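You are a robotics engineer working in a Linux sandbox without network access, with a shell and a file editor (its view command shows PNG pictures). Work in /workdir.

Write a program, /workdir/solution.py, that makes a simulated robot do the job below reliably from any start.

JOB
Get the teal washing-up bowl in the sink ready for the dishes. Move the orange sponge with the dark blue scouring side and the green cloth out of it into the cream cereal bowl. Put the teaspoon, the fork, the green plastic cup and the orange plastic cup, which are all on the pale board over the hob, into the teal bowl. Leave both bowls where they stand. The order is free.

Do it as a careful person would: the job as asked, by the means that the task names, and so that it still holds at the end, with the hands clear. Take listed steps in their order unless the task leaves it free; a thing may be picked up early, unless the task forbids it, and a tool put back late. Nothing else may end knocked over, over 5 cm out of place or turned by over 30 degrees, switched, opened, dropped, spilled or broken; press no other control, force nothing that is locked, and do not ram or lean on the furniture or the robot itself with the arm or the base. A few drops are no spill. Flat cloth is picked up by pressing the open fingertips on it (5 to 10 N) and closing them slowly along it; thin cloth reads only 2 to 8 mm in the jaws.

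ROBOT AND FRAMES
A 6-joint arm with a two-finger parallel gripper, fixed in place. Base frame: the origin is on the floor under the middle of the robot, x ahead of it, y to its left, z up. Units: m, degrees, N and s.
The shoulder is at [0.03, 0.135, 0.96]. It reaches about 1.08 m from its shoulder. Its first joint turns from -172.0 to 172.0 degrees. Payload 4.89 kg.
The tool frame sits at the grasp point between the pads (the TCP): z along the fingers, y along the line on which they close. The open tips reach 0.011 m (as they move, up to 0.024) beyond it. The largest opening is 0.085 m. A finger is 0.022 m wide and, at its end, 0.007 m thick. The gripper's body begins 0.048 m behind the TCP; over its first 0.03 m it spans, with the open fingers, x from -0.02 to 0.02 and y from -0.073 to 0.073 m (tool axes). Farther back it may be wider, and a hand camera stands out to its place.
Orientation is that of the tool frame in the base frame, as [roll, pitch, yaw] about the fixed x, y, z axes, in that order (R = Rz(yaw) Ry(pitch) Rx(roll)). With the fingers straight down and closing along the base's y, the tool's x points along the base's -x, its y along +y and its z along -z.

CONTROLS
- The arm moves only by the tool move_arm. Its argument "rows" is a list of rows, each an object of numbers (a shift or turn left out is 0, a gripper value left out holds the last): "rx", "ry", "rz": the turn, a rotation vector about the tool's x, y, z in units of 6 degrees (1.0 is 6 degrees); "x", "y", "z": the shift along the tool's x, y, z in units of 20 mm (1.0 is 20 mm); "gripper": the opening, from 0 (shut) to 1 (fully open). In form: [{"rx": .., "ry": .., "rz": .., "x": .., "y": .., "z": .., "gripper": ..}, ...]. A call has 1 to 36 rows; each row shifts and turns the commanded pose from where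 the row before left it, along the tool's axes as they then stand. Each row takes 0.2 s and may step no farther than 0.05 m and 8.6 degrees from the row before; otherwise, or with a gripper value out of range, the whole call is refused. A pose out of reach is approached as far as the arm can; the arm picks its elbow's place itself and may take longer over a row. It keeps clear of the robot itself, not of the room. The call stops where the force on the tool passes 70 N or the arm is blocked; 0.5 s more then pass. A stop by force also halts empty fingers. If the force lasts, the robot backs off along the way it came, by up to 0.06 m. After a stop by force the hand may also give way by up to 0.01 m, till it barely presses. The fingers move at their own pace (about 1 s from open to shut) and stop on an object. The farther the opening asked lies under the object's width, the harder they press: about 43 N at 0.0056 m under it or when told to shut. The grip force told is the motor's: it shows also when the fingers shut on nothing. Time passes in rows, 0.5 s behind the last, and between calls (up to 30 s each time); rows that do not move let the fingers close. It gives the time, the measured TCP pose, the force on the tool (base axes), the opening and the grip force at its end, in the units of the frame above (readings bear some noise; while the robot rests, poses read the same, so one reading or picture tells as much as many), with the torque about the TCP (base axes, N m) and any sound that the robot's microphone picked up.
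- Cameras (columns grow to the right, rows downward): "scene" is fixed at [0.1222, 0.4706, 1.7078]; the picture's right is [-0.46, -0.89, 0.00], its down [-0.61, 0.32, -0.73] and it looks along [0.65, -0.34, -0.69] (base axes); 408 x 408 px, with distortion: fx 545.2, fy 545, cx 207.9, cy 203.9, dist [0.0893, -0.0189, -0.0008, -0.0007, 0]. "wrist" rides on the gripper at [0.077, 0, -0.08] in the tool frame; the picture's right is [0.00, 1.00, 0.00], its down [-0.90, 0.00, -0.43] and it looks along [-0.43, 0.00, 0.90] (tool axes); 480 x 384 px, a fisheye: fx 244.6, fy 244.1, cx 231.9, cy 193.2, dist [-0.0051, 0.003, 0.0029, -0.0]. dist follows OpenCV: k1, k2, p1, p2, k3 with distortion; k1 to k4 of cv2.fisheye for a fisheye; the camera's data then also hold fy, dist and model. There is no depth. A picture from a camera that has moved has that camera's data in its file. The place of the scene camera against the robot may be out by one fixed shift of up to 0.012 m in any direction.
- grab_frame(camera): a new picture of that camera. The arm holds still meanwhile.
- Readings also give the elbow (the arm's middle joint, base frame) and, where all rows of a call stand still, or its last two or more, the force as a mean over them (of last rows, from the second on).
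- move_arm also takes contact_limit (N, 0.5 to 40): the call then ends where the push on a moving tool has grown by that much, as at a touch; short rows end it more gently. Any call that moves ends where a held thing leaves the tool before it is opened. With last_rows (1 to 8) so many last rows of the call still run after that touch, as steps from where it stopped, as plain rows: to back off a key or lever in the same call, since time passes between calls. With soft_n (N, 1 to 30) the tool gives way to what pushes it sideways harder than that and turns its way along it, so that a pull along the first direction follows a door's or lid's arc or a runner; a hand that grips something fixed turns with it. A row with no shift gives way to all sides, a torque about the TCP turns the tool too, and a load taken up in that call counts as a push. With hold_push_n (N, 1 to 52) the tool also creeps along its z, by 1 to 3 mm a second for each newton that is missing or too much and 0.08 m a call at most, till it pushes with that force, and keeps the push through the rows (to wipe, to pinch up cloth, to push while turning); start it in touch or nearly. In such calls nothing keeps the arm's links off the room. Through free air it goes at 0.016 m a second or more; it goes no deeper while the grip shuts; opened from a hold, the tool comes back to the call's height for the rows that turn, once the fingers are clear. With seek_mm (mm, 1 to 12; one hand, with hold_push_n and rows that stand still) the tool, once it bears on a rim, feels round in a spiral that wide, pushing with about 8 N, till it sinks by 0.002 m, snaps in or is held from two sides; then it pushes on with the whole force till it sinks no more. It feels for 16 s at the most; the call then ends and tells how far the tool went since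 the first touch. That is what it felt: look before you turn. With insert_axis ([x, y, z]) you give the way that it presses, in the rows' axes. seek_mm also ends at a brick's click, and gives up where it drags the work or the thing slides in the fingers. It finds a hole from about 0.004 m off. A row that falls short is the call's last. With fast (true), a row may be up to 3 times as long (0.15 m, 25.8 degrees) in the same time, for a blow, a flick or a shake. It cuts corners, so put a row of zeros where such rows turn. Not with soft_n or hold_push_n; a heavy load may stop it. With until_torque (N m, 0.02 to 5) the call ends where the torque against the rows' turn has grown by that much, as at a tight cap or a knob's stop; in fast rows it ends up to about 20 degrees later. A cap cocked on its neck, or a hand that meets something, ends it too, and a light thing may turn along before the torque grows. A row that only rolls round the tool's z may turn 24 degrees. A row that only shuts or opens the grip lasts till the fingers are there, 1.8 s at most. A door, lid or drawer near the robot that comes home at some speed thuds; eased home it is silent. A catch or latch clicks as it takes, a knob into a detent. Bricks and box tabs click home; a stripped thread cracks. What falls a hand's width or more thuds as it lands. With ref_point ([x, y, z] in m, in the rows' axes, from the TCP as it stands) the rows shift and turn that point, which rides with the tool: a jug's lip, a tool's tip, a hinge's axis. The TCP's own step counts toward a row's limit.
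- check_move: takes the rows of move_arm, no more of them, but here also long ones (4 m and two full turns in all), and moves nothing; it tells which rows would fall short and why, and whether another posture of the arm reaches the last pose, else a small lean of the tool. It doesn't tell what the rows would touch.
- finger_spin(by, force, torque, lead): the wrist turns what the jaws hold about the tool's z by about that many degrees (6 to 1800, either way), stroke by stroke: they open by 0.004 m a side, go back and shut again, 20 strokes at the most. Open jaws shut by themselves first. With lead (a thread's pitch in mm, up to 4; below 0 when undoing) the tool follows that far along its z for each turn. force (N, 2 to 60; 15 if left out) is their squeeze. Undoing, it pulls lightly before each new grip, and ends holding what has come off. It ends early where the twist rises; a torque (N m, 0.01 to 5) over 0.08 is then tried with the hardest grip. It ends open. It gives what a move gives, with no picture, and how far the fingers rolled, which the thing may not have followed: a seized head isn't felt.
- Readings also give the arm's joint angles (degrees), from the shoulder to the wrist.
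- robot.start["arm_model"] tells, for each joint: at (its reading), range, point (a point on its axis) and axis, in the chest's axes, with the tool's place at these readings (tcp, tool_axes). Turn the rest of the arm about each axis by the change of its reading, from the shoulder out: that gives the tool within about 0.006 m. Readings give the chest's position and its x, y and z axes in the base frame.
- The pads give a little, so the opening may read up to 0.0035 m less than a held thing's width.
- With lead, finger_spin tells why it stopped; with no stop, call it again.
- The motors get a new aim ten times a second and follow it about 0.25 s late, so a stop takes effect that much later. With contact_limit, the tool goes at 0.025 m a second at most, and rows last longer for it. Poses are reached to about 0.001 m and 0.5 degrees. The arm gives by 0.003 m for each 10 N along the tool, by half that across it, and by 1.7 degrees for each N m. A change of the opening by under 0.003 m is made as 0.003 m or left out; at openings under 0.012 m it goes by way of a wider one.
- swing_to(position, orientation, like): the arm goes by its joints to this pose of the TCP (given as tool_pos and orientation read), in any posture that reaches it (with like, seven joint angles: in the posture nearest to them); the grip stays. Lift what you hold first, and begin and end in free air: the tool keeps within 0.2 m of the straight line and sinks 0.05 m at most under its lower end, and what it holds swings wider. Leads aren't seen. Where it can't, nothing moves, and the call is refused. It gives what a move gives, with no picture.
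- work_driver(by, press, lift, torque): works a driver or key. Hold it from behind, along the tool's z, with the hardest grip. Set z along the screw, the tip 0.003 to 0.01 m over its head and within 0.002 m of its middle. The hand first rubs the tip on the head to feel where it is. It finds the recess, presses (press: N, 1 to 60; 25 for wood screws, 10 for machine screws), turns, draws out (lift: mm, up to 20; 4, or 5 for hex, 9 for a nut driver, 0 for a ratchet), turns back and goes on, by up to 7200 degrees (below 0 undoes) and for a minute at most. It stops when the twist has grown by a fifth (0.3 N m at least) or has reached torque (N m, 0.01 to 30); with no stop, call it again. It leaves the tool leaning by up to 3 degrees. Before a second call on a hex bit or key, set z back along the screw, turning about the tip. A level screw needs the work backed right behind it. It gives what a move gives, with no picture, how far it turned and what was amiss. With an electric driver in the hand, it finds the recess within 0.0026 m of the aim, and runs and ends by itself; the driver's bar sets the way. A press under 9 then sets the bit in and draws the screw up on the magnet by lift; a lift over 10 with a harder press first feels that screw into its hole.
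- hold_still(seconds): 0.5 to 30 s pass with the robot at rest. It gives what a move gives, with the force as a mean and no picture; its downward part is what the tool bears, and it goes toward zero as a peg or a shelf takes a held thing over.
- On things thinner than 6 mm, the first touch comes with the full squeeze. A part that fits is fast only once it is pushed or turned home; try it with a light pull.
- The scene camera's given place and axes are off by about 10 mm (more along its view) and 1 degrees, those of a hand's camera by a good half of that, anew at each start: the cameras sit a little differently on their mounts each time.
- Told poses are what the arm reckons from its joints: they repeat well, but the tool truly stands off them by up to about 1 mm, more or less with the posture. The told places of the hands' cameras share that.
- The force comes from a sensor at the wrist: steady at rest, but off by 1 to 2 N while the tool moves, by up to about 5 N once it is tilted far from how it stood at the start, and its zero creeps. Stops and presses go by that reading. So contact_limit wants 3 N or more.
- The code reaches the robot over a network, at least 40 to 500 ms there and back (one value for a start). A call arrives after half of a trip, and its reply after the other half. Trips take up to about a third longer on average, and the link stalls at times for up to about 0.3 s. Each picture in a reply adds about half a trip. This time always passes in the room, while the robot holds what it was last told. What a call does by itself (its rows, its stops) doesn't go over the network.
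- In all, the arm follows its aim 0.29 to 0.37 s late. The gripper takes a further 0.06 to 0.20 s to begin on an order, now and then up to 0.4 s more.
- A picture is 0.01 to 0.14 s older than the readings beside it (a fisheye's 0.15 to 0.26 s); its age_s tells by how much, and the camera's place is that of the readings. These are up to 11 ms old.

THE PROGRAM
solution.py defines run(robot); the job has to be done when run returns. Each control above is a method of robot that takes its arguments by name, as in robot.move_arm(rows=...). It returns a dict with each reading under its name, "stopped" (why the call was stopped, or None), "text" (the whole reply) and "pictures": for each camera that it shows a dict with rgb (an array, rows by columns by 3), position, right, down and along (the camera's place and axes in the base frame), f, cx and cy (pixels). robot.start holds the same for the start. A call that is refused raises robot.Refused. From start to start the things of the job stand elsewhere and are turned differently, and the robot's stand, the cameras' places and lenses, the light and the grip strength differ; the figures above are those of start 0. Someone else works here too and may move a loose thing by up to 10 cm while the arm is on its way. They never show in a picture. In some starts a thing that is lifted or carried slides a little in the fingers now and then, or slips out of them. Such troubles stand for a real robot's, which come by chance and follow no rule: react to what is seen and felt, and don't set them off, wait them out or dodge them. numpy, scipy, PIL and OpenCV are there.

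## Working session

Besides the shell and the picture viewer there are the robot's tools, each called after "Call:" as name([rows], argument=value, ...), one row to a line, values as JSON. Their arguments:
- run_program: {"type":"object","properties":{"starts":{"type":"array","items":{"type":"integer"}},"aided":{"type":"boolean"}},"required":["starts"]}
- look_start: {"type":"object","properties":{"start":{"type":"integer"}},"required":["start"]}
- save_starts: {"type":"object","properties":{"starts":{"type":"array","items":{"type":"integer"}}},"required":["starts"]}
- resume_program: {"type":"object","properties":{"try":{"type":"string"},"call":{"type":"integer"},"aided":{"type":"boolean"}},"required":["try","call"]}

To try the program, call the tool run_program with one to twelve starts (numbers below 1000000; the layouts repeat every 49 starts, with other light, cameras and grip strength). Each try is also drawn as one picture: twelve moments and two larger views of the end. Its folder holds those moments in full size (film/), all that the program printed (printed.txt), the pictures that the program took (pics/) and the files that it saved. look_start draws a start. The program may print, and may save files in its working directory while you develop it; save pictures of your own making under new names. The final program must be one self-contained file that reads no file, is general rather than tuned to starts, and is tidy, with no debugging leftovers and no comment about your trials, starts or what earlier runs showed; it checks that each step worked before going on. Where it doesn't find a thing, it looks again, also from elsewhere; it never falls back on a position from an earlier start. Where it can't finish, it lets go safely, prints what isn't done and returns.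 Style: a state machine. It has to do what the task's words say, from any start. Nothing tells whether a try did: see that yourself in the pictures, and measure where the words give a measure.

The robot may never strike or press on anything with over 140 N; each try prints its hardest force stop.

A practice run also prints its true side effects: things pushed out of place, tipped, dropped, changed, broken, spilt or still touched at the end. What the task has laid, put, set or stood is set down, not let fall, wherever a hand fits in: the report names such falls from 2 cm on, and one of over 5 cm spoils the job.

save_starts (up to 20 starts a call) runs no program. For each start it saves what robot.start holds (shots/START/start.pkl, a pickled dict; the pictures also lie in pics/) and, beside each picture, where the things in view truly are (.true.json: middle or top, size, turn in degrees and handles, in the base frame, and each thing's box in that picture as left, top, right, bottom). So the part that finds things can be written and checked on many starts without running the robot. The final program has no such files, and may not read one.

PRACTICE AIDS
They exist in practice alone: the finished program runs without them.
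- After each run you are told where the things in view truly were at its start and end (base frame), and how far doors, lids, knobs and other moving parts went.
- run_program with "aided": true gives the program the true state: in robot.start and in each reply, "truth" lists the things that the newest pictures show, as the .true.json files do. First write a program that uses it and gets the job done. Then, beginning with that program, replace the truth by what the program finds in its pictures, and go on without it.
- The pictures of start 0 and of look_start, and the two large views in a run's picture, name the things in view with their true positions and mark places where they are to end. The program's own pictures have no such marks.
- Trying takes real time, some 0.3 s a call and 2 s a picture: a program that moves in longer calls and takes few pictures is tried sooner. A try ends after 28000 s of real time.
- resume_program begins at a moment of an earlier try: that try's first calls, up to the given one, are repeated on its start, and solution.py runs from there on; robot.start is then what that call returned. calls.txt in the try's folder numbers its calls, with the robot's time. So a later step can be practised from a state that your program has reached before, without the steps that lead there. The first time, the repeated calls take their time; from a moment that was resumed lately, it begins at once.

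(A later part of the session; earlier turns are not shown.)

```bash
cd /workdir && cat src/00_head.py src/10_view.py src/12_fit.py
```

```text
"""Get the washing-up bowl ready: cloth and sponge into the cereal bowl, cutlery and cups in.

The file has four layers: geometry, vision, motion, and the state machine (class Job).
Lengths are in metres and angles in degrees, in the robot's base frame unless said otherwise.
"""
import itertools
import math
from collections import Counter
from dataclasses import dataclass, replace
from enum import Enum, auto
from functools import cached_property

import cv2
import numpy as np
from scipy import ndimage
from scipy.optimize import least_squares
from scipy.spatial import cKDTree
from scipy.spatial.transform import Rotation

# ---------------------------------------------------------------------------- geometry

UP = np.array([0.0, 0.0, 1.0])
FULL_OPENING = 0.085

# Heights of the kitchen's surfaces.
BOARD_Z = 0.912
HOB_Z = 0.875
BASIN_FLOOR_Z = 0.774
BASIN_RIM_Z = 0.878
BOWL_RIM_Z = 0.98

# The board's middle as seen from the sink, its half sizes and its heading.
BOARD_FROM_SINK = np.array([-0.08, 0.44, 0.0])
BOARD_HALF = np.array([0.188, 0.189])
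BOARD_HEADING = -3.0


def unit(v):
    v = np.asarray(v, float)
    return v / (np.linalg.norm(v, axis=-1, keepdims=True) + 1e-12)


def level(p, z=0.0):
    """The point p, set at height z."""
    return np.array([p[0], p[1], z])


def apart(a, b):
    """Distance in plan between points."""
    return np.hypot(a[..., 0] - b[..., 0], a[..., 1] - b[..., 1])


def along(heading):
    return np.array([math.cos(math.radians(heading)), math.sin(math.radians(heading)), 0.0])


def heading_of(v):
    return math.degrees(math.atan2(v[1], v[0]))


def wrap(angle):
    return (angle + 180.0) % 360.0 - 180.0


def turn(axis, angle):
    return Rotation.from_rotvec(unit(axis) * math.radians(angle)).as_matrix()


def tool_axes(spin, lean=0.0, toward=0.0):
    """Fingers down, spun about the vertical, then leaning with their tips toward a heading."""
    return turn(along(toward - 90), lean) @ turn(UP, spin) @ np.diag([-1.0, 1.0, -1.0])


def rings(profile, count=36):
    """Points on a body of revolution, given as (radius, height) pairs."""
    a = np.arange(count) * 2 * np.pi / count
    return np.vstack([np.column_stack([r * np.cos(a), r * np.sin(a), np.full(count, z)])
                      for r, z in profile])


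def corners(xs, ys, zs):
    return np.array(list(itertools.product(xs, ys, zs)), float)


def strung(knots, step=0.005):
    """Points along a polyline, about one step apart."""
    knots = np.array(knots, float)
    return np.vstack([np.linspace(a, b, 2 + int(np.linalg.norm(b - a) / step))
                      for a, b in zip(knots, knots[1:])])


@dataclass
class Pose:
    centre: np.ndarray
    axes: np.ndarray

    def apply(self, points):
        return self.centre + points @ self.axes.T

    def local(self, points):
        return (points - self.centre) @ self.axes


def upright(centre, heading=0.0):
    return Pose(np.array(centre, float), turn(UP, heading))


# ------------------------------------------------------------------------------ vision

# Hue range (degrees), least saturation and least brightness of each colour, after white balance.
# Cream reaches into green, since the cloth tints the bowl that it lies in.
COLOURS = {
    "teal": (170, 201, 0.45, 0.05),
    "blue": (201, 250, 0.30, 0.05),
    "lime": (75, 113, 0.22, 0.1),
    "green": (108, 155, 0.25, 0.05),
    "orange": (8, 36, 0.48, 0.05),
    "cream": (39, 113, 0.09, 0.05),
}


class Camera:
    """What is learnt about one camera: how it sits on its mount, and its colour cast."""

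    def __init__(self):
        self.mount = np.zeros(6)
        self.gain = np.ones(3)


class View:
    """One picture, with its geometry and its colour masks."""

    def __init__(self, picture, camera, tool=None, opening=FULL_OPENING, held=()):
        self.picture, self.camera = picture, camera
        self.tool, self.opening, self.held = tool, opening, held
        u, _, vt = np.linalg.svd(np.array([picture["right"], picture["down"], picture["along"]]))
        self.axes = (u @ vt).T
        self.focal = np.array([picture["f"], picture.get("fy", picture["f"])])
        self.middle = np.array([picture["cx"], picture["cy"]])
        self.dist = list(picture.get("dist", [])) + [0.0] * 5
        self.fisheye = picture.get("model") == "fisheye"
        self.masks = {}

    def pose(self, mount=None):
        mount = self.camera.mount if mount is None else mount
        return Pose(self.picture["position"] + self.axes @ mount[:3],
                    self.axes @ Rotation.from_rotvec(mount[3:]).as_matrix())

    def project(self, points, mount=None):
        c, k = self.pose(mount).local(points), self.dist
        r = np.hypot(c[..., 0], c[..., 1]) + 1e-12
        if self.fisheye:
            t = np.arctan2(r, c[..., 2])
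            scale = t * (1 + k[0] * t**2 + k[1] * t**4 + k[2] * t**6 + k[3] * t**8)
        else:
            t = np.minimum(r / np.maximum(c[..., 2], 1e-6), 1.2)
            scale = t * (1 + k[0] * t**2 + k[1] * t**4 + k[4] * t**6)
        return self.middle + self.focal * c[..., :2] * (scale / r)[..., None]

    def rays(self, pixels):
        """Directions of sight; the lens's slight distortion is left out."""
        q = (np.asarray(pixels, float) - self.middle) / self.focal
        r = np.linalg.norm(q, axis=-1, keepdims=True) + 1e-12
        t = r if self.fisheye else np.arctan(r)
        return np.concatenate([q / r * np.sin(t), np.cos(t)], -1) @ self.pose().axes.T

    def on_level(self, pixels, z):
        """Where the lines of sight through these pixels meet the height z."""
        eye, d = self.pose().centre, self.rays(pixels)
        return eye + d * (z - eye[2]) / np.minimum(d[..., 2:], -1e-3)

    @staticmethod
    def sample(image, pixels):
        flat = pixels.reshape(-1, pixels.shape[-2], 2).astype(np.float32)
        values = cv2.remap(image, flat[..., 0], flat[..., 1], cv2.INTER_LINEAR)
        return values.reshape(pixels.shape[:-1] + image.shape[2:])

    def silhouette(self, points):
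        image = np.zeros(self.picture["rgb"].shape[:2], np.uint8)
        cv2.fillConvexPoly(image, cv2.convexHull(self.project(points).round().astype(np.int32)), 1)
        return image

    @cached_property
    def clear(self):
        """1 where the room shows; 0 on the hand, on what it holds and outside the lens."""
        rows, columns = np.indices(self.picture["rgb"].shape[:2])
        hidden = np.hypot(columns - self.middle[0], rows - self.middle[1]) > 1.02 * self.focal[0]
        hidden = hidden.astype(np.uint8)
        if self.held:
            hidden |= self.coloured(self.held).astype(np.uint8)
        if self.tool is not None:
            for part in hand_parts(self.opening):
                hidden |= self.silhouette(self.tool.apply(part))
        return 1 - cv2.dilate(hidden, np.ones((9, 9))).astype(np.float32)

    @cached_property
    def rgb(self):
        raw = self.picture["rgb"].astype(np.float32) / 255
        return cv2.GaussianBlur(raw, (0, 0), 0.7) * self.camera.gain.astype(np.float32)

    def coloured(self, colours):
        """1 where the picture has one of these colours; glare pales them and shifts their hue."""
        hue, saturation, value = cv2.split(cv2.cvtColor(self.rgb, cv2.COLOR_RGB2HSV))
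        glare = self.picture["rgb"].max(2) >= 248
        hit = glare & (saturation < 0.2) & ("cream" in colours)
        for low, high, palest, darkest in (COLOURS[c] for c in colours):
            hit |= ((hue >= low) & (hue < high + 12 * glare) & (value > darkest)
                    & (saturation > palest * (1 - 0.3 * glare)))
        hit = cv2.medianBlur(hit.astype(np.float32), 3)
        if len(colours) > 1:
            hit = cv2.morphologyEx(hit, cv2.MORPH_CLOSE, np.ones((7, 7)))
        return ndimage.binary_fill_holes(hit).astype(np.float32)

    def mask(self, colours):
        if colours not in self.masks:
            self.masks[colours] = self.coloured(colours) * self.clear
        return self.masks[colours]


def tip_reach(opening):
    """How far the fingertips stand beyond the TCP."""
    return 0.024 - 0.013 * (opening / FULL_OPENING) ** 2


def hand_parts(opening):
    """The gripper as convex point sets in the tool frame."""
    half, tip = opening / 2, tip_reach(opening)
    parts = [corners((-0.03, 0.03), (-0.036, 0.036), (-0.066, -0.1))]
    for side in (np.array([1, 1, 1]), np.array([1, -1, 1])):
        pad = corners((-0.011, 0.011), (half, half + 0.008), (tip, tip - 0.04))
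        joint = corners((-0.018, 0.018), (half - 0.004, half + 0.026), (tip - 0.042, tip - 0.055))
        root = corners((-0.02, 0.02), (0.0, half / 2 + 0.055), (-0.085,))
        parts += [pad * side, np.vstack([joint, root]) * side]
    return parts


@dataclass
class Shape:
    """A convex thing: its colours, its hull, and test points on it and just beside it."""
    colours: tuple
    hull: np.ndarray
    inner: np.ndarray
    beside: np.ndarray = None


CUP_HEIGHT = 0.1
CUP_WALL = [(0.026, -0.05), (0.037, 0.05)]
CUP_POINTS = (rings(CUP_WALL), rings([(0.022, -0.04), (0.027, 0.0), (0.032, 0.045)], 8),
              rings([(0.046, 0.05)], 12))
SPONGE_HALF = np.array([0.04, 0.041, 0.011])

SHAPES = {
    "basin": Shape(("teal",), rings([(0.132, 0.869)]),
                   rings([(0.12, 0.868)], 24), rings([(0.155, 0.875)], 24)),
    "bowl": Shape(("cream",), rings([(0.075, 0.978), (0.06, 0.94), (0.035, 0.913)]),
                  rings([(0.066, 0.975), (0.045, 0.96)], 16), rings([(0.09, 0.98)], 24)),
    "green cup": Shape(("green",), *CUP_POINTS),
    "orange cup": Shape(("orange",), *CUP_POINTS),
    "sponge": Shape(("orange", "blue"), corners(*[(-h, h) for h in SPONGE_HALF]),
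                    0.9 * SPONGE_HALF * corners(*[np.linspace(-1, 1, n) for n in (6, 6, 2)])),
}
IN_PLAN, IN_SPACE = (0, 1), (0, 1, 2, 3, 4, 5)


def plan_grid(middle, half_x, half_y, step):
    return middle + corners(np.arange(-half_x, half_x + 1e-6, step),
                            np.arange(-half_y, half_y + 1e-6, step), (0.0,))


def likely_spots(views, shape, spots, count=3):
    """The few spots, well apart, at which the upright shape covers most of its colour."""
    score = np.zeros(len(spots))
    for view in views:
        mask = view.mask(shape.colours)
        score += view.sample(mask, view.project(spots[:, None] + shape.inner)).mean(1)
        if shape.beside is not None:
            score -= view.sample(mask, view.project(spots[:, None] + shape.beside)).mean(1)
    best = []
    while len(best) < count and score.max() > 0.2:
        best.append(spots[score.argmax()])
        score[np.linalg.norm(spots - best[-1], axis=1) < 0.04] = 0
    return best


def outline(view, shape, pose, count=64):
    """Evenly spaced points of the shape's outline (own frame), with their picture normals."""
    pixels = view.project(pose.apply(shape.hull))
    a = cv2.convexHull(pixels.astype(np.float32), returnPoints=False)[:, 0]
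    b = np.roll(a, -1)
    sides = pixels[b] - pixels[a]
    lengths = np.linalg.norm(sides, axis=1) + 1e-9
    ends = np.cumsum(lengths)
    s = (np.arange(count) + 0.5) * ends[-1] / count
    i = np.searchsorted(ends, s)
    part = ((ends[i] - s) / lengths[i])[:, None]
    points = shape.hull[a[i]] * part + shape.hull[b[i]] * (1 - part)
    return points, unit(sides[i, ::-1] * [1, -1])


def trace(view, shape, pose, reach):
    """Seek the thing's edge within reach pixels of its expected outline.

    Gives the outline points with an edge, their normals, the edges, and how many are in sight.
    """
    points, normals = outline(view, shape, pose)
    pixels = view.project(pose.apply(points))
    offsets = np.arange(-reach - 4, reach + 4.1, 0.5)
    lines = pixels[:, None] + normals[:, None] * offsets[:, None]
    clear = ndimage.minimum_filter1d(view.sample(view.clear, lines), 13, axis=1) > 0.99
    step = ndimage.correlate1d(view.sample(view.mask(shape.colours), lines),
                               np.r_[np.ones(7), 0, -np.ones(7)] / 7, axis=1)
    slope = np.linalg.norm(np.gradient(view.sample(view.rgb, lines), axis=1), axis=2)
    merit = (step > 0.45) * clear * (abs(offsets) <= reach) * slope / (1 + (offsets / reach) ** 2)
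    weight = slope ** 2 * (abs(offsets - offsets[merit.argmax(1), None]) <= 2) + 1e-12
    edges = pixels + normals * ((weight @ offsets) / weight.sum(1))[:, None]
    found = merit.max(1) > 0
    return points[found], normals[found], edges[found], clear[:, len(offsets) // 2].sum()


def shifted(pose, free, values):
    change = np.zeros(6)
    change[list(free)] = values
    return Pose(pose.centre + change[:3], Rotation.from_rotvec(change[3:]).as_matrix() @ pose.axes)


def misfit(view, pose, traced, mount=None):
    points, normals, edges, _ = traced
    return ((view.project(pose.apply(points), mount) - edges) * normals).sum(1)


def fit(views, shape, pose, free=IN_PLAN, reaches=(16, 10, 6, 3)):
    """Draw the shape's outline onto the edges. Gives the pose and the share that matches."""
    scale = np.array([0.01] * 3 + [0.25] * 3)[list(free)]
    for reach in reaches:
        traces = [trace(view, shape, pose, reach) for view in views]

        def residuals(x):
            moved = shifted(pose, free, x * scale)
            return np.concatenate([x] + [misfit(v, moved, t) for v, t in zip(views, traces)])

        x = least_squares(residuals, np.zeros(len(free)), loss="cauchy", f_scale=reach / 3,
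                          max_nfev=12).x
        pose = shifted(pose, free, x * scale)
    matched = sum((abs(misfit(v, pose, t)) < 2).sum() for v, t in zip(views, traces))
    return pose, matched / max(sum(t[3] for t in traces), 28)


def find_upright(views, shape, spots, least=0.45):
    """The pose of a thing standing at one of these spots, or None."""
    fits = [fit(views, shape, upright(spot)) for spot in likely_spots(views, shape, spots)]
    pose, share = max(fits, key=lambda f: f[1], default=(None, 0))
    return pose if share >= least else None


def calibrate(views, things):
    """Set the camera's mount so that the standing things agree in all views."""
    camera, spread = views[0].camera, np.array([0.004] * 3 + [0.008] * 3)
    names = list(things)
    for reach in (12, 6, 3, 3):
        traces = [(k, view, trace(view, SHAPES[name], things[name], reach))
                  for k, name in enumerate(names) for view in views]

        def poses(x):
            return [shifted(things[name], IN_PLAN, 0.01 * x[6 + 2 * k:8 + 2 * k])
                    for k, name in enumerate(names)]

        def residuals(x):
            moved = poses(x)
            return np.concatenate([x] + [misfit(view, moved[k], traced, x[:6] * spread)
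                                         for k, view, traced in traces])

        x = least_squares(residuals, np.r_[camera.mount / spread, np.zeros(2 * len(names))],
                          loss="cauchy", f_scale=reach / 3, max_nfev=15).x
        camera.mount = x[:6] * spread
        things.update(zip(names, poses(x)))
```

```bash
cd /workdir && cat src/14_cutlery.py src/16_soft.py src/20_arm.py
```

```text
# Outlines of the cutlery: (distance from the middle toward the head, half width).
CUTLERY = {
    "fork": [(-0.0975, 0.005), (-0.085, 0.006), (-0.02, 0.0045), (0.025, 0.004), (0.04, 0.011),
             (0.055, 0.0125), (0.0975, 0.011)],
    "teaspoon": [(-0.07, 0.004), (-0.06, 0.0055), (-0.01, 0.003), (0.022, 0.003), (0.032, 0.011),
                 (0.046, 0.0145), (0.062, 0.011), (0.07, 0.003)],
}
CUTLERY_RISE = 0.007
CELL = 0.0015


class PlanMap:
    """A square patch of a level surface, as an image: rows run along x and columns along y."""

    def __init__(self, middle, half):
        self.size = 2 * int(half / CELL) + 1
        self.origin = middle - CELL * (self.size // 2) * np.array([1, 1, 0])
        rows, columns = np.indices((self.size, self.size))
        self.points = self.origin + CELL * np.stack([rows, columns, 0 * rows], -1)

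    def clutter(self, views, surface, covers):
        """How unlike the plain surface each cell looks (0 to 1), and how well it is seen.

        surface marks the cells of the plain surface; covers are point sets that hide it.
        """
        total, weights = 0.0, 1e-6
        for view in views:
            pixels = view.project(self.points)
            hidden = cv2.morphologyEx(view.mask(("green", "lime", "orange")), cv2.MORPH_OPEN,
                                      np.ones((13, 13)))
            for points in covers:
                hidden = np.maximum(hidden, view.silhouette(points))
            seen = view.clear * (1 - cv2.dilate(hidden, np.ones((7, 7))))
            known = ((view.sample(seen, pixels) > 0.99) & surface).astype(np.float32)
            shade = np.log(view.sample(view.rgb, pixels).mean(2) + 0.03)
            around = cv2.GaussianBlur(shade * known, (0, 0), 12)
            around /= cv2.GaussianBlur(known, (0, 0), 12) + 1e-9
            filled = np.clip(np.where(known > 0, shade, around) * 70 + 245, 0, 255).astype(np.uint8)
            plain = (cv2.medianBlur(filled, 41) - 245.0) / 70
            grain = np.hypot(*np.gradient(cv2.GaussianBlur(shade, (0, 0), 0.7)))
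            odd = np.clip(abs(shade - plain) / 0.2, 0, 1) + np.clip(grain / 0.05, 0, 1)
            weight = known * unit(view.pose().centre - self.points)[..., 2].clip(0) ** 6
            total, weights = total + weight * odd / 2, weights + weight
        return (total / weights).astype(np.float32), (weights > 0.01).astype(np.float32)

    def steel(self, view, surface):
        """Like clutter, for the washing-up bowl: there steel shows as a lack of teal."""
        pixels = view.project(self.points)
        cups = cv2.morphologyEx(view.mask(("green", "lime", "orange")), cv2.MORPH_OPEN,
                                np.ones((9, 9)))
        seen = view.sample(view.clear * (1 - cv2.dilate(cups, np.ones((7, 7)))), pixels) > 0.99
        rgb = view.sample(view.rgb, pixels)
        redness = rgb[..., 0] / (rgb[..., 1] + 0.02)
        return np.clip((redness - 0.3) / 0.3, 0, 1), (seen & surface).astype(np.float32)

    @staticmethod
    def stencil(name, heading):
        """The piece's outline at this heading, filled, in the middle of a small image."""
        half = np.array(CUTLERY[name])
        edge = np.vstack([half, half[::-1] * [1, -1]]) @ turn(UP, heading)[:2, :2].T
        image = np.zeros((151, 151), np.uint8)
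        cv2.fillPoly(image, [((edge[:, ::-1] / CELL + 75) * 16).round().astype(np.int32)], 255,
                     cv2.LINE_AA, 4)
        return image.astype(np.float32) / 255

    def best_match(self, name, evidence, headings, allowed):
        """The pose at which the piece has most evidence on it and least beside it."""
        best = (-np.inf, None)
        for heading in headings:
            body = self.stencil(name, heading)
            margin = cv2.dilate(body, np.ones((13, 13))) - cv2.dilate(body, np.ones((5, 5)))
            score = cv2.filter2D(evidence, -1, body / body.sum() - 0.4 * margin / margin.sum(),
                                 borderType=cv2.BORDER_CONSTANT)
            cell = np.unravel_index(np.where(allowed, score, -np.inf).argmax(), score.shape)
            if score[cell] > best[0]:
                best = (score[cell], upright(self.points[cell], heading))
        return best

    def find(self, name, odd, seen):
        """The piece's score and pose. Unseen cells count little in the search, more in the fit."""
        score, rough = self.best_match(name, (odd - 0.35) * seen, np.arange(0, 360, 8), seen > 0)
        near = np.linalg.norm(self.points - rough.centre, axis=-1) < 0.03
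        headings = heading_of(rough.axes[:, 0]) + np.arange(-5, 6)
        return score, self.best_match(name, (odd - 0.65) * seen, headings, near)[1]

    def beside(self, name, pose):
        """True on the cells that this piece leaves free."""
        local = abs(pose.local(self.points))
        return (local[..., 0] > CUTLERY[name][-1][0] + 0.004) | (local[..., 1] > 0.016)

    def find_cutlery(self, names, odd, seen, least):
        """Poses of the named pieces; each may claim its clutter first, and the best deal wins."""
        deals = []
        for order in itertools.permutations(names):
            left, deal, worth = seen, {}, 0.0
            for name in order:
                score, pose = self.find(name, odd, left)
                if score >= least:
                    deal[name] = pose
                    worth += score * self.stencil(name, 0).sum()
                    left = left * self.beside(name, pose)
            deals.append((worth, deal))
        return max(deals, key=lambda d: d[0])[1]


def block(middle, half, heights, step):
    """A block of spots around a place, indexed by x, y and height."""
    axis = np.arange(-half, half + 1e-6, step)
    return level(middle) + corners(axis, axis, heights).reshape(len(axis), len(axis), -1, 3)


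def colour_blobs(views, colours, spots):
    """Clusters of the spots that have the colour in every view that sees them, largest first."""
    seen = np.zeros(spots.shape[:-1])
    hits = np.zeros(spots.shape[:-1])
    for view in views:
        pixels = view.project(spots.reshape(len(spots), -1, 3))
        clear = view.sample(view.clear, pixels).reshape(seen.shape) > 0.99
        seen += clear
        hits += clear & (view.sample(view.mask(colours), pixels).reshape(seen.shape) > 0.5)
    labels, _ = ndimage.label((hits == seen) & (hits >= min(2, len(views))))
    sizes = np.bincount(labels.ravel())[1:]
    return [spots[labels == k + 1] for k in np.argsort(-sizes) if sizes[k] >= 20]


def find_tilted(views, shape, spots, attitudes, least):
    """The pose of a thing in this block of spots, near one of these attitudes, or None."""

    def cover(pose):
        return sum(view.sample(view.mask(shape.colours), view.project(pose.apply(shape.inner)))
                   .mean() for view in views)

    fits = []
    for blob in colour_blobs(views, shape.colours, spots)[:3]:
        seeds = sorted((Pose(blob.mean(0), axes) for axes in attitudes), key=cover)[-5:]
        fits += [fit(views, shape, seed, IN_SPACE) for seed in seeds]
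    pose, share = max(fits, key=lambda f: f[1], default=(None, 0))
    return pose if share >= least else None


# ------------------------------------------------------------------------------ motion

class Trouble(Exception):
    """A step did not work; the state machine looks again and retries."""


@dataclass(frozen=True)
class Aim:
    """A pose of the hand. The hand camera stands out toward the heading spin + 180."""
    point: np.ndarray
    spin: float
    lean: float = 0.0
    toward: float = 0.0

    @classmethod
    def of(cls, point, axes):
        lean, toward = math.degrees(math.acos(min(1, -axes[2, 2]))), heading_of(axes[:, 2])
        spin = heading_of((axes.T @ tool_axes(0, lean, toward))[0] * [1, -1, 0])
        return cls(np.array(point, float), spin, lean, toward)

    @cached_property
    def pose(self):
        return Pose(self.point, tool_axes(self.spin, self.lean, self.toward))

    def at(self, point):
        return replace(self, point=np.array(point, float))

    def at_height(self, z):
        return self.at(level(self.point, z))

    def by(self, shift):
        return self.at(self.point + shift)

    def back(self, distance):
        return self.by(-distance * self.pose.axes[:, 2])

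    def turned(self, angle):
        """Turned about the vertical, which keeps a held thing as level as it was."""
        return replace(self, spin=self.spin + angle, toward=self.toward + angle)


def hand_balls(opening):
    """The hand and its camera as balls in the tool frame: centres and radii."""
    half, tip = opening / 2, tip_reach(opening)
    balls = [(0, 0, z, 0.044) for z in (-0.1, -0.14, -0.19, -0.24)] + [(0.07, 0, -0.098, 0.028)]
    for x, y in itertools.product((-1, 1), repeat=2):
        balls += [(0.006 * x, (half + 0.003) * y, tip - 0.005, 0.005),
                  (0.005 * x, (half + 0.005) * y, tip - 0.024, 0.007),
                  (0.007 * x, (half + 0.014) * y, tip - 0.052, 0.012),
                  (0.005 * x, (half / 4 + 0.046) * y, -0.072, 0.016)]
    balls = np.array(balls)
    return balls[:, :3], balls[:, 3]


def clearance(tree, aims, opening):
    """The least gap between the hand, at any of these aims, and the obstacle points."""
    centres, radii = hand_balls(opening)
    return (tree.query(np.array([aim.pose.apply(centres) for aim in aims]))[0] - radii).min()


class Arm:
    """The robot's arm: what it can reach, and moves along straight lines."""

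    def __init__(self, robot):
        self.robot = robot
        model, chest = robot.start["arm_model"], np.array(robot.start["chest position"])
        joints, axes = np.array(model["point"]) + chest, unit(model["axis"])
        self.base = level(joints[0], joints[1][2])
        self.length = sum(np.linalg.norm(np.cross(joints[b] - joints[a], axes[1]))
                          for a, b in ((1, 3), (3, 4)))
        self.side = (joints[5] - self.base) @ axes[1]
        self.neck = (joints[4] - joints[6]) @ axes[5]
        self.hand = (np.array(model["tcp"]) + chest - joints[5]) @ axes[6]
        self.opening = min(robot.start["width"], FULL_OPENING)
        self.note(robot.start)

    def note(self, reply):
        axes = Rotation.from_euler("xyz", reply["orientation"], degrees=True).as_matrix()
        self.aim = Aim.of(reply["tool_pos"], axes)
        self.width, self.squeeze = reply["width"], reply["grasp_force"]

    @property
    def gripping(self):
        return self.width > 0.001 and self.squeeze > 2

    def azimuth(self, point):
        return heading_of(point - self.base)

    def posture(self, aim):
        """The arm's spare reach, the first joint's angle and the wrist's roll at this aim."""
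        x, _, z = aim.pose.axes.T
        wrist = aim.point - self.hand * z - self.base
        swing = heading_of(wrist) - math.degrees(math.asin(self.side / math.hypot(*wrist[:2])))
        neck = unit(np.cross(z, along(swing + 90)))
        forearm = wrist - self.neck * neck
        roll = heading_of((-x @ neck, -x @ np.cross(z, neck)))
        return self.length - math.hypot(forearm @ along(swing), forearm[2]), swing, roll

    def reaches(self, *aims):
        return all(spare > 0.01 and abs(roll) < 171 for spare, _, roll in map(self.posture, aims))

    def within_reach(self, aim):
        """The aim, drawn toward the robot as far as need be."""
        while self.posture(aim)[0] <= 0.01:
            aim = aim.by(-0.005 * along(self.azimuth(aim.point)))
        return aim

    def coordinates(self, aim):
        """Point, spin and lean as numbers to interpolate; the spin keeps off the wrist's stop."""
        _, swing, roll = self.posture(aim)
        spin = swing - roll + wrap(aim.spin - swing + roll)
        return np.r_[aim.point, spin, aim.lean * along(aim.toward)[:2]]

    def rows(self, aims, step):
        rows, pose, here = [], self.aim.pose, self.coordinates(self.aim)
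        for there in map(self.coordinates, aims):
            d = there - here
            count = max(np.linalg.norm(d[:3]) / step, (abs(d[3]) + math.hypot(*d[4:])) / 8, 1)
            for c in np.linspace(here, there, math.ceil(count) + 1)[1:]:
                to = Aim(c[:3], c[3], math.hypot(*c[4:]), heading_of(c[4:])).pose
                twist = Rotation.from_matrix(pose.axes.T @ to.axes).as_rotvec(degrees=True)
                values = np.r_[pose.local(to.centre) / 0.02, twist / 6]
                rows.append(dict(zip(("x", "y", "z", "rx", "ry", "rz"), map(float, values))))
                pose = to
            here = there
        return rows

    def send(self, rows, **options):
        """Run rows. Tells whether a touch ended them; any other stop is trouble."""
        rows = [{"gripper": float(self.opening / FULL_OPENING), **row} for row in rows]
        for first in range(0, len(rows), 36):
            reply = self.robot.move_arm(rows=rows[first:first + 36], **options)
            self.note(reply)
            if reply["stopped"]:
                if "contact_limit" in options and "as was asked" in reply["stopped"]:
                    return True
                raise Trouble(reply["stopped"])
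        return False

    def move(self, *aims, step=0.04, opening=None):
        """Go through free air, by way of these aims, and come to rest."""
        self.opening = self.opening if opening is None else opening
        self.send(self.rows(aims, step) + [{}])
        if np.linalg.norm(self.aim.point - aims[-1].point) > 0.012:
            raise Trouble("the arm fell short of its aim")

    def travel(self, aim, height, **options):
        """Rise to a safe height, cross over, and go down to the aim."""
        ends = [self.within_reach(end.at_height(height)) if end.point[2] < height - 0.004 else end
                for end in (self.aim, aim)]
        self.move(*ends, aim, **options)

    def feel(self, aim, limit=3.0, step=0.005):
        """Go slowly toward the aim; tells whether something was touched on the way."""
        return self.send(self.rows([aim], step), contact_limit=limit)

    def grip(self, *openings, **options):
        self.opening = openings[-1]
        self.send([{"gripper": float(o / FULL_OPENING)} for o in openings], **options)
```

```bash
cd /workdir && cat src/30_kitchen.py src/50_job.py
```

```text
# ----------------------------------------------------------------------------- kitchen

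CUPS = ("orange cup", "green cup")
BASIN_WALL = [(0.075, BASIN_FLOOR_Z), (0.083, 0.785), (0.1, 0.834), (0.113, 0.87),
              (0.12, BASIN_RIM_Z), (0.137, 0.876)]
BOWL_WALL = [(0.035, 0.92), (0.058, 0.94), (0.075, BOWL_RIM_Z)]

# Points on the things (own frames) and on the furniture (from the sink) to keep the hand off.
SKINS = {
    "basin": rings(strung(BASIN_WALL), 120),
    "bowl": rings(strung(BOWL_WALL), 72),
    **dict.fromkeys(CUPS, rings(strung(CUP_WALL + [(0, CUP_HEIGHT / 2)]), 36)),
    **{name: strung([(x, side * y, 0) for side in (1, -1) for x, y in half[::side]])
       for name, half in CUTLERY.items()},
    "sponge": corners(*[np.linspace(-h, h, 9) for h in SPONGE_HALF]),
}
SPOUT = strung([(0.092, -0.055, 0.99), (0.1, -0.055, 1.025), (0.15, -0.056, 1.04),
                (0.2, -0.057, 1.01), (0.207, -0.057, 0.87)])
FURNITURE = np.vstack([
    (SPOUT[:, None] + 0.012 * np.vstack([np.eye(3), -np.eye(3)])).reshape(-1, 3),
    corners((0.159, 0.18), np.arange(0.24, 0.63, 0.01), np.arange(0.9, 1.055, 0.01)),
    corners((0.234,), np.arange(-0.33, 0.66, 0.015), np.arange(0.9, 1.2, 0.015)),
    corners(np.arange(-0.5, 0.24, 0.02), (-0.325,), np.arange(0.86, 1.5, 0.02)),
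])

CRUISE_Z = 1.08


class Kitchen:
    """The robot's picture of the place, and the looks that keep it up to date."""

    def __init__(self, robot):
        self.robot, self.arm, self.camera = robot, Arm(robot), Camera()
        self.sink = None
        self.poses = {}
        self.carried = None

    @property
    def board(self):
        return upright(level(self.sink + BOARD_FROM_SINK, BOARD_Z), BOARD_HEADING)

    @property
    def basin(self):
        return self.poses["basin"].centre

    @property
    def bowl(self):
        return self.poses["bowl"].centre

    @property
    def way_in(self):
        """A point over the washing-up bowl that is clear of the tap."""
        return level(self.basin + [-0.03, 0, 0], 1.0)

    def on_board(self, points, inset=0.0):
        return (abs(self.board.local(points)[..., :2]) < BOARD_HALF - inset).all(-1)

    def in_basin(self, points):
        return apart(points, self.basin) < 0.115

    def ground(self, points):
        """The height of whatever a thing would rest on at these points."""
        z = np.where(self.on_board(points), BOARD_Z, HOB_Z)
        for middle, wall in ((self.basin, BASIN_WALL), (self.bowl, BOWL_WALL)):
            r = apart(points, middle)
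            z = np.where(r < wall[-1][0], np.interp(r, *zip(*wall)), z)
        return z

    def obstacles(self, *without):
        return cKDTree(np.vstack([FURNITURE + self.sink] + [
            pose.apply(SKINS[name]) for name, pose in self.poses.items() if name not in without]))

    def withdraw(self):
        """Draw the hand back along its fingers, and up into free air."""
        arm = self.arm
        if arm.aim.point[2] < CRUISE_Z - 0.01:
            path = [arm.aim.back(0.05)]
            if self.in_basin(arm.aim.point):
                path += [path[0].at_height(max(path[0].point[2], 0.96)), arm.aim.at(self.way_in)]
            arm.move(*path, arm.within_reach(path[-1].at_height(CRUISE_Z + 0.04)), step=0.02)

    def snap(self):
        picture = self.robot.grab_frame(camera="wrist")["pictures"]["wrist"]
        view = View(picture, self.camera, self.arm.aim.pose, self.arm.width,
                    self.carried.colours if self.carried else ())
        self.notice_moves(view)
        return view

    def notice_moves(self, view):
        """Keep track of what stands on the board, in case somebody has moved it."""
        for name in ("bowl",) + CUPS:
            old = self.poses.get(name)
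            if old and self.on_board(old.centre) and old.axes[2, 2] > 0.9:
                new = find_upright([view], SHAPES[name], plan_grid(old.centre, 0.12, 0.12, 0.01), 0.7)
                if new and apart(new.centre, old.centre) > 0.02:
                    self.poses[name] = new

    def overhead(self, point, z):
        """An aim at height z from which the camera looks straight down on the point."""
        toward = self.arm.azimuth(point) + 8
        aim = Aim(level(point, z) - 0.036 * along(toward), toward - 180, 25, toward)
        return self.arm.within_reach(aim)

    def look_from(self, aim):
        self.arm.travel(self.arm.within_reach(aim), CRUISE_Z, opening=FULL_OPENING)
        return self.snap()

    def look_over(self, point, z):
        return self.look_from(self.overhead(point, z))

    def look_around(self):
        """Wide views of the counter, one by one: without moving, then from several places."""
        yield self.snap()
        yield View(self.robot.grab_frame(camera="scene")["pictures"]["scene"], Camera())
        for y in (0.0, -0.2, 0.2):
            yield self.look_over(np.array([0.6, y, 0.0]), 1.24)

    def look_at_basin(self):
        view = self.look_over(self.basin + [-0.03, 0.01, 0], CRUISE_Z)
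        self.follow("basin", [view])
        return view

    def look_at_bowl(self):
        views = [self.look_over(self.bowl + shift, 1.12) for shift in ([0, -0.06, 0], [-0.02, 0.05, 0])]
        self.follow("bowl", views)
        return views

    def look_at_board(self):
        return [self.look_over(self.board.centre + shift, 1.14)
                for shift in ([0, -0.13, 0], [0.02, 0.06, 0], [-0.12, 0.03, 0])]

    def follow(self, name, views):
        """Find a bowl again, at or near its last place; if it is hidden, that place stands."""
        spots = plan_grid(self.poses[name].centre, 0.12, 0.12, 0.01)
        self.poses[name] = find_upright(views, SHAPES[name], spots) or self.poses[name]

    def balance_colours(self, view):
        """Take the board to be a neutral grey."""
        spots = self.board.apply(plan_grid(np.array([-0.03, 0.05, 0]), 0.13, 0.11, 0.015))
        pixels = view.project(spots)
        rgb = view.sample(view.rgb, pixels)[view.sample(view.clear, pixels) > 0.99] + 1e-3
        self.camera.gain = self.camera.gain / np.median(rgb / rgb.mean(1, keepdims=True), 0)

    def cutlery_on_board(self, views, names):
        plan = PlanMap(self.board.centre + UP * CUTLERY_RISE, 0.21)
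        covers = [pose.apply(SHAPES[name].hull) for name, pose in self.poses.items()
                  if name in ("bowl",) + CUPS]
        odd, seen = plan.clutter(views, self.on_board(plan.points, 0.006), covers)
        return plan.find_cutlery(names, odd, seen, 0.25)


# ----------------------------------------------------------------------- state machine

class State(Enum):
    LOCATE = auto()
    SURVEY = auto()
    CHOOSE = auto()
    FIND = auto()
    GRASP = auto()
    LIFT = auto()
    PLACE = auto()
    VERIFY = auto()
    RECOVER = auto()
    LET_GO = auto()
    REVIEW = auto()
    PARK = auto()
    DONE = auto()


class Job:
    """Each state is a method that does its step and names the next state, or raises Trouble."""

    MOST_TRIES = 6
    AFTER_TROUBLE = {State.RECOVER: State.LET_GO, State.LET_GO: State.PARK, State.PARK: State.DONE}

    def __init__(self, robot):
        self.robot, self.kitchen = robot, Kitchen(robot)
        self.arm = self.kitchen.arm
        self.things = [kind(name, self.kitchen) for kind, name in (
            (Cloth, "cloth"), (Sponge, "sponge"), (Cutlery, "teaspoon"), (Cutlery, "fork"),
            (Cup, "green cup"), (Cup, "orange cup"))]
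        self.thing = None
        self.done, self.tries = set(), Counter()

    def run(self):
        state = State.LOCATE
        while state is not State.DONE:
            try:
                state = getattr(self, state.name.lower())()
            except (Trouble, self.robot.Refused) as trouble:
                print(f"{state.name}: {trouble}")
                state = self.AFTER_TROUBLE.get(state, State.RECOVER)
        left = [thing.name for thing in self.things if thing not in self.done]
        print(f"Not done, not seen in its bowl: {', '.join(left)}." if left else "The job is done.")

    def another_try(self, step, most=MOST_TRIES):
        self.tries[step] += 1
        return self.tries[step] <= most

    def locate(self):
        """Find the washing-up bowl roughly; it tells where the sink and the hob are."""
        if not self.another_try(State.LOCATE, 3):
            return State.DONE
        self.kitchen.poses = {}
        spots = plan_grid(np.array([0.8, 0.0, 0.0]), 0.35, 0.6, 0.015)
        for view in self.kitchen.look_around():
            basin = find_upright([view], SHAPES["basin"], spots, 0.4)
            if basin:
                self.kitchen.sink = basin.centre
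                return State.SURVEY
        raise Trouble("the teal bowl is not in sight")

    def survey(self):
        """Look from several sides, calibrate the hand camera, and note what stands where."""
        kitchen, arm = self.kitchen, self.arm
        board, rise = kitchen.board.centre, 0.025 * (self.tries[State.LOCATE] - 1)
        first = arm.within_reach(Aim(kitchen.sink + [-0.14, 0.31, 1.16 + rise], 0))
        arm.move(arm.aim.at([arm.aim.point[0], first.point[1], 1.22]), opening=FULL_OPENING)
        kitchen.balance_colours(kitchen.look_from(first))
        views = [kitchen.snap(), kitchen.look_from(first.by([0, -0.09, 0]).turned(-85)),
                 kitchen.look_over(board + [0.02, 0.04, 0], 1.14 + rise),
                 kitchen.look_over(board + [0, -0.16, 0], 1.14 + rise),
                 kitchen.look_over(kitchen.sink + [-0.03, 0.01, 0], CRUISE_Z + rise)]
        middles = {"basin": kitchen.sink, "bowl": level(board),
                   **dict.fromkeys(CUPS, board + UP * CUP_HEIGHT / 2)}
        poses = {name: upright(spot) for name, middle in middles.items() for spot in
                 likely_spots(views, SHAPES[name], plan_grid(middle, 0.21, 0.21, 0.01), 1)}
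        if poses:
            calibrate(views, poses)
        poses = {name: pose for name, pose in poses.items() if fit(views, SHAPES[name], pose)[1] > 0.3}
        if not {"basin", "bowl"} <= set(poses):
            raise Trouble("the two bowls are not both in sight")
        kitchen.poses, kitchen.sink = poses, poses["basin"].centre
        poses.update(kitchen.cutlery_on_board(views[:4], list(CUTLERY)))
        return State.CHOOSE

    def choose(self):
        for thing in self.things:
            if thing not in self.done and self.another_try(thing):
                self.thing = thing
                return State.FIND
        return State.REVIEW

    def find(self):
        """A thing that is nowhere to be picked up may have landed in its bowl already."""
        print(f"Moving the {self.thing.name}.")
        return State.GRASP if self.thing.find() else State.VERIFY

    def grasp(self):
        self.thing.grasp()
        self.thing.take_in_hand()
        return State.LIFT

    def lift(self):
        self.thing.lift()
        self.thing.check_hold()
        return State.PLACE

    def place(self):
        self.thing.place()
        return State.VERIFY

    def verify(self):
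        if not self.thing.arrived():
            raise Trouble(f"the {self.thing.name} is not seen in its bowl")
        self.done.add(self.thing)
        return State.CHOOSE

    def recover(self):
        """Get clear; then go on with a thing that is still in the hand, or look for it anew."""
        kitchen, arm = self.kitchen, self.arm
        if self.thing is None:
            return State.LOCATE
        if kitchen.carried and arm.gripping:
            kitchen.withdraw()
            return State.PLACE if self.another_try(self.thing) else State.LET_GO
        if arm.gripping:
            arm.grip(min(arm.width + 0.02, FULL_OPENING))
        kitchen.carried = None
        if self.thing not in self.done:
            self.thing.remember(None)
        kitchen.withdraw()
        return State.CHOOSE

    def let_go(self):
        """Give up on the thing in the hand, without dropping it."""
        if self.kitchen.carried and self.arm.gripping:
            self.thing.put_back()
        self.kitchen.carried = None
        self.kitchen.withdraw()
        return State.CHOOSE

    def review(self):
        """Look whether everything is in its bowl; what is not gets a second round."""
        if not self.another_try(State.REVIEW, 2):
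            return State.PARK
        self.done = {thing for thing in self.things if thing in self.done and thing.arrived()}
        if len(self.done) == len(self.things) or self.tries[State.REVIEW] > 1:
            return State.PARK
        for thing in self.things:
            self.tries[thing] = self.MOST_TRIES // 2
        return State.CHOOSE

    def park(self):
        self.arm.travel(self.kitchen.overhead(self.kitchen.sink + [-0.25, 0.2, 0], 1.22), CRUISE_Z)
        return State.DONE


def run(robot):
    Job(robot).run()
```

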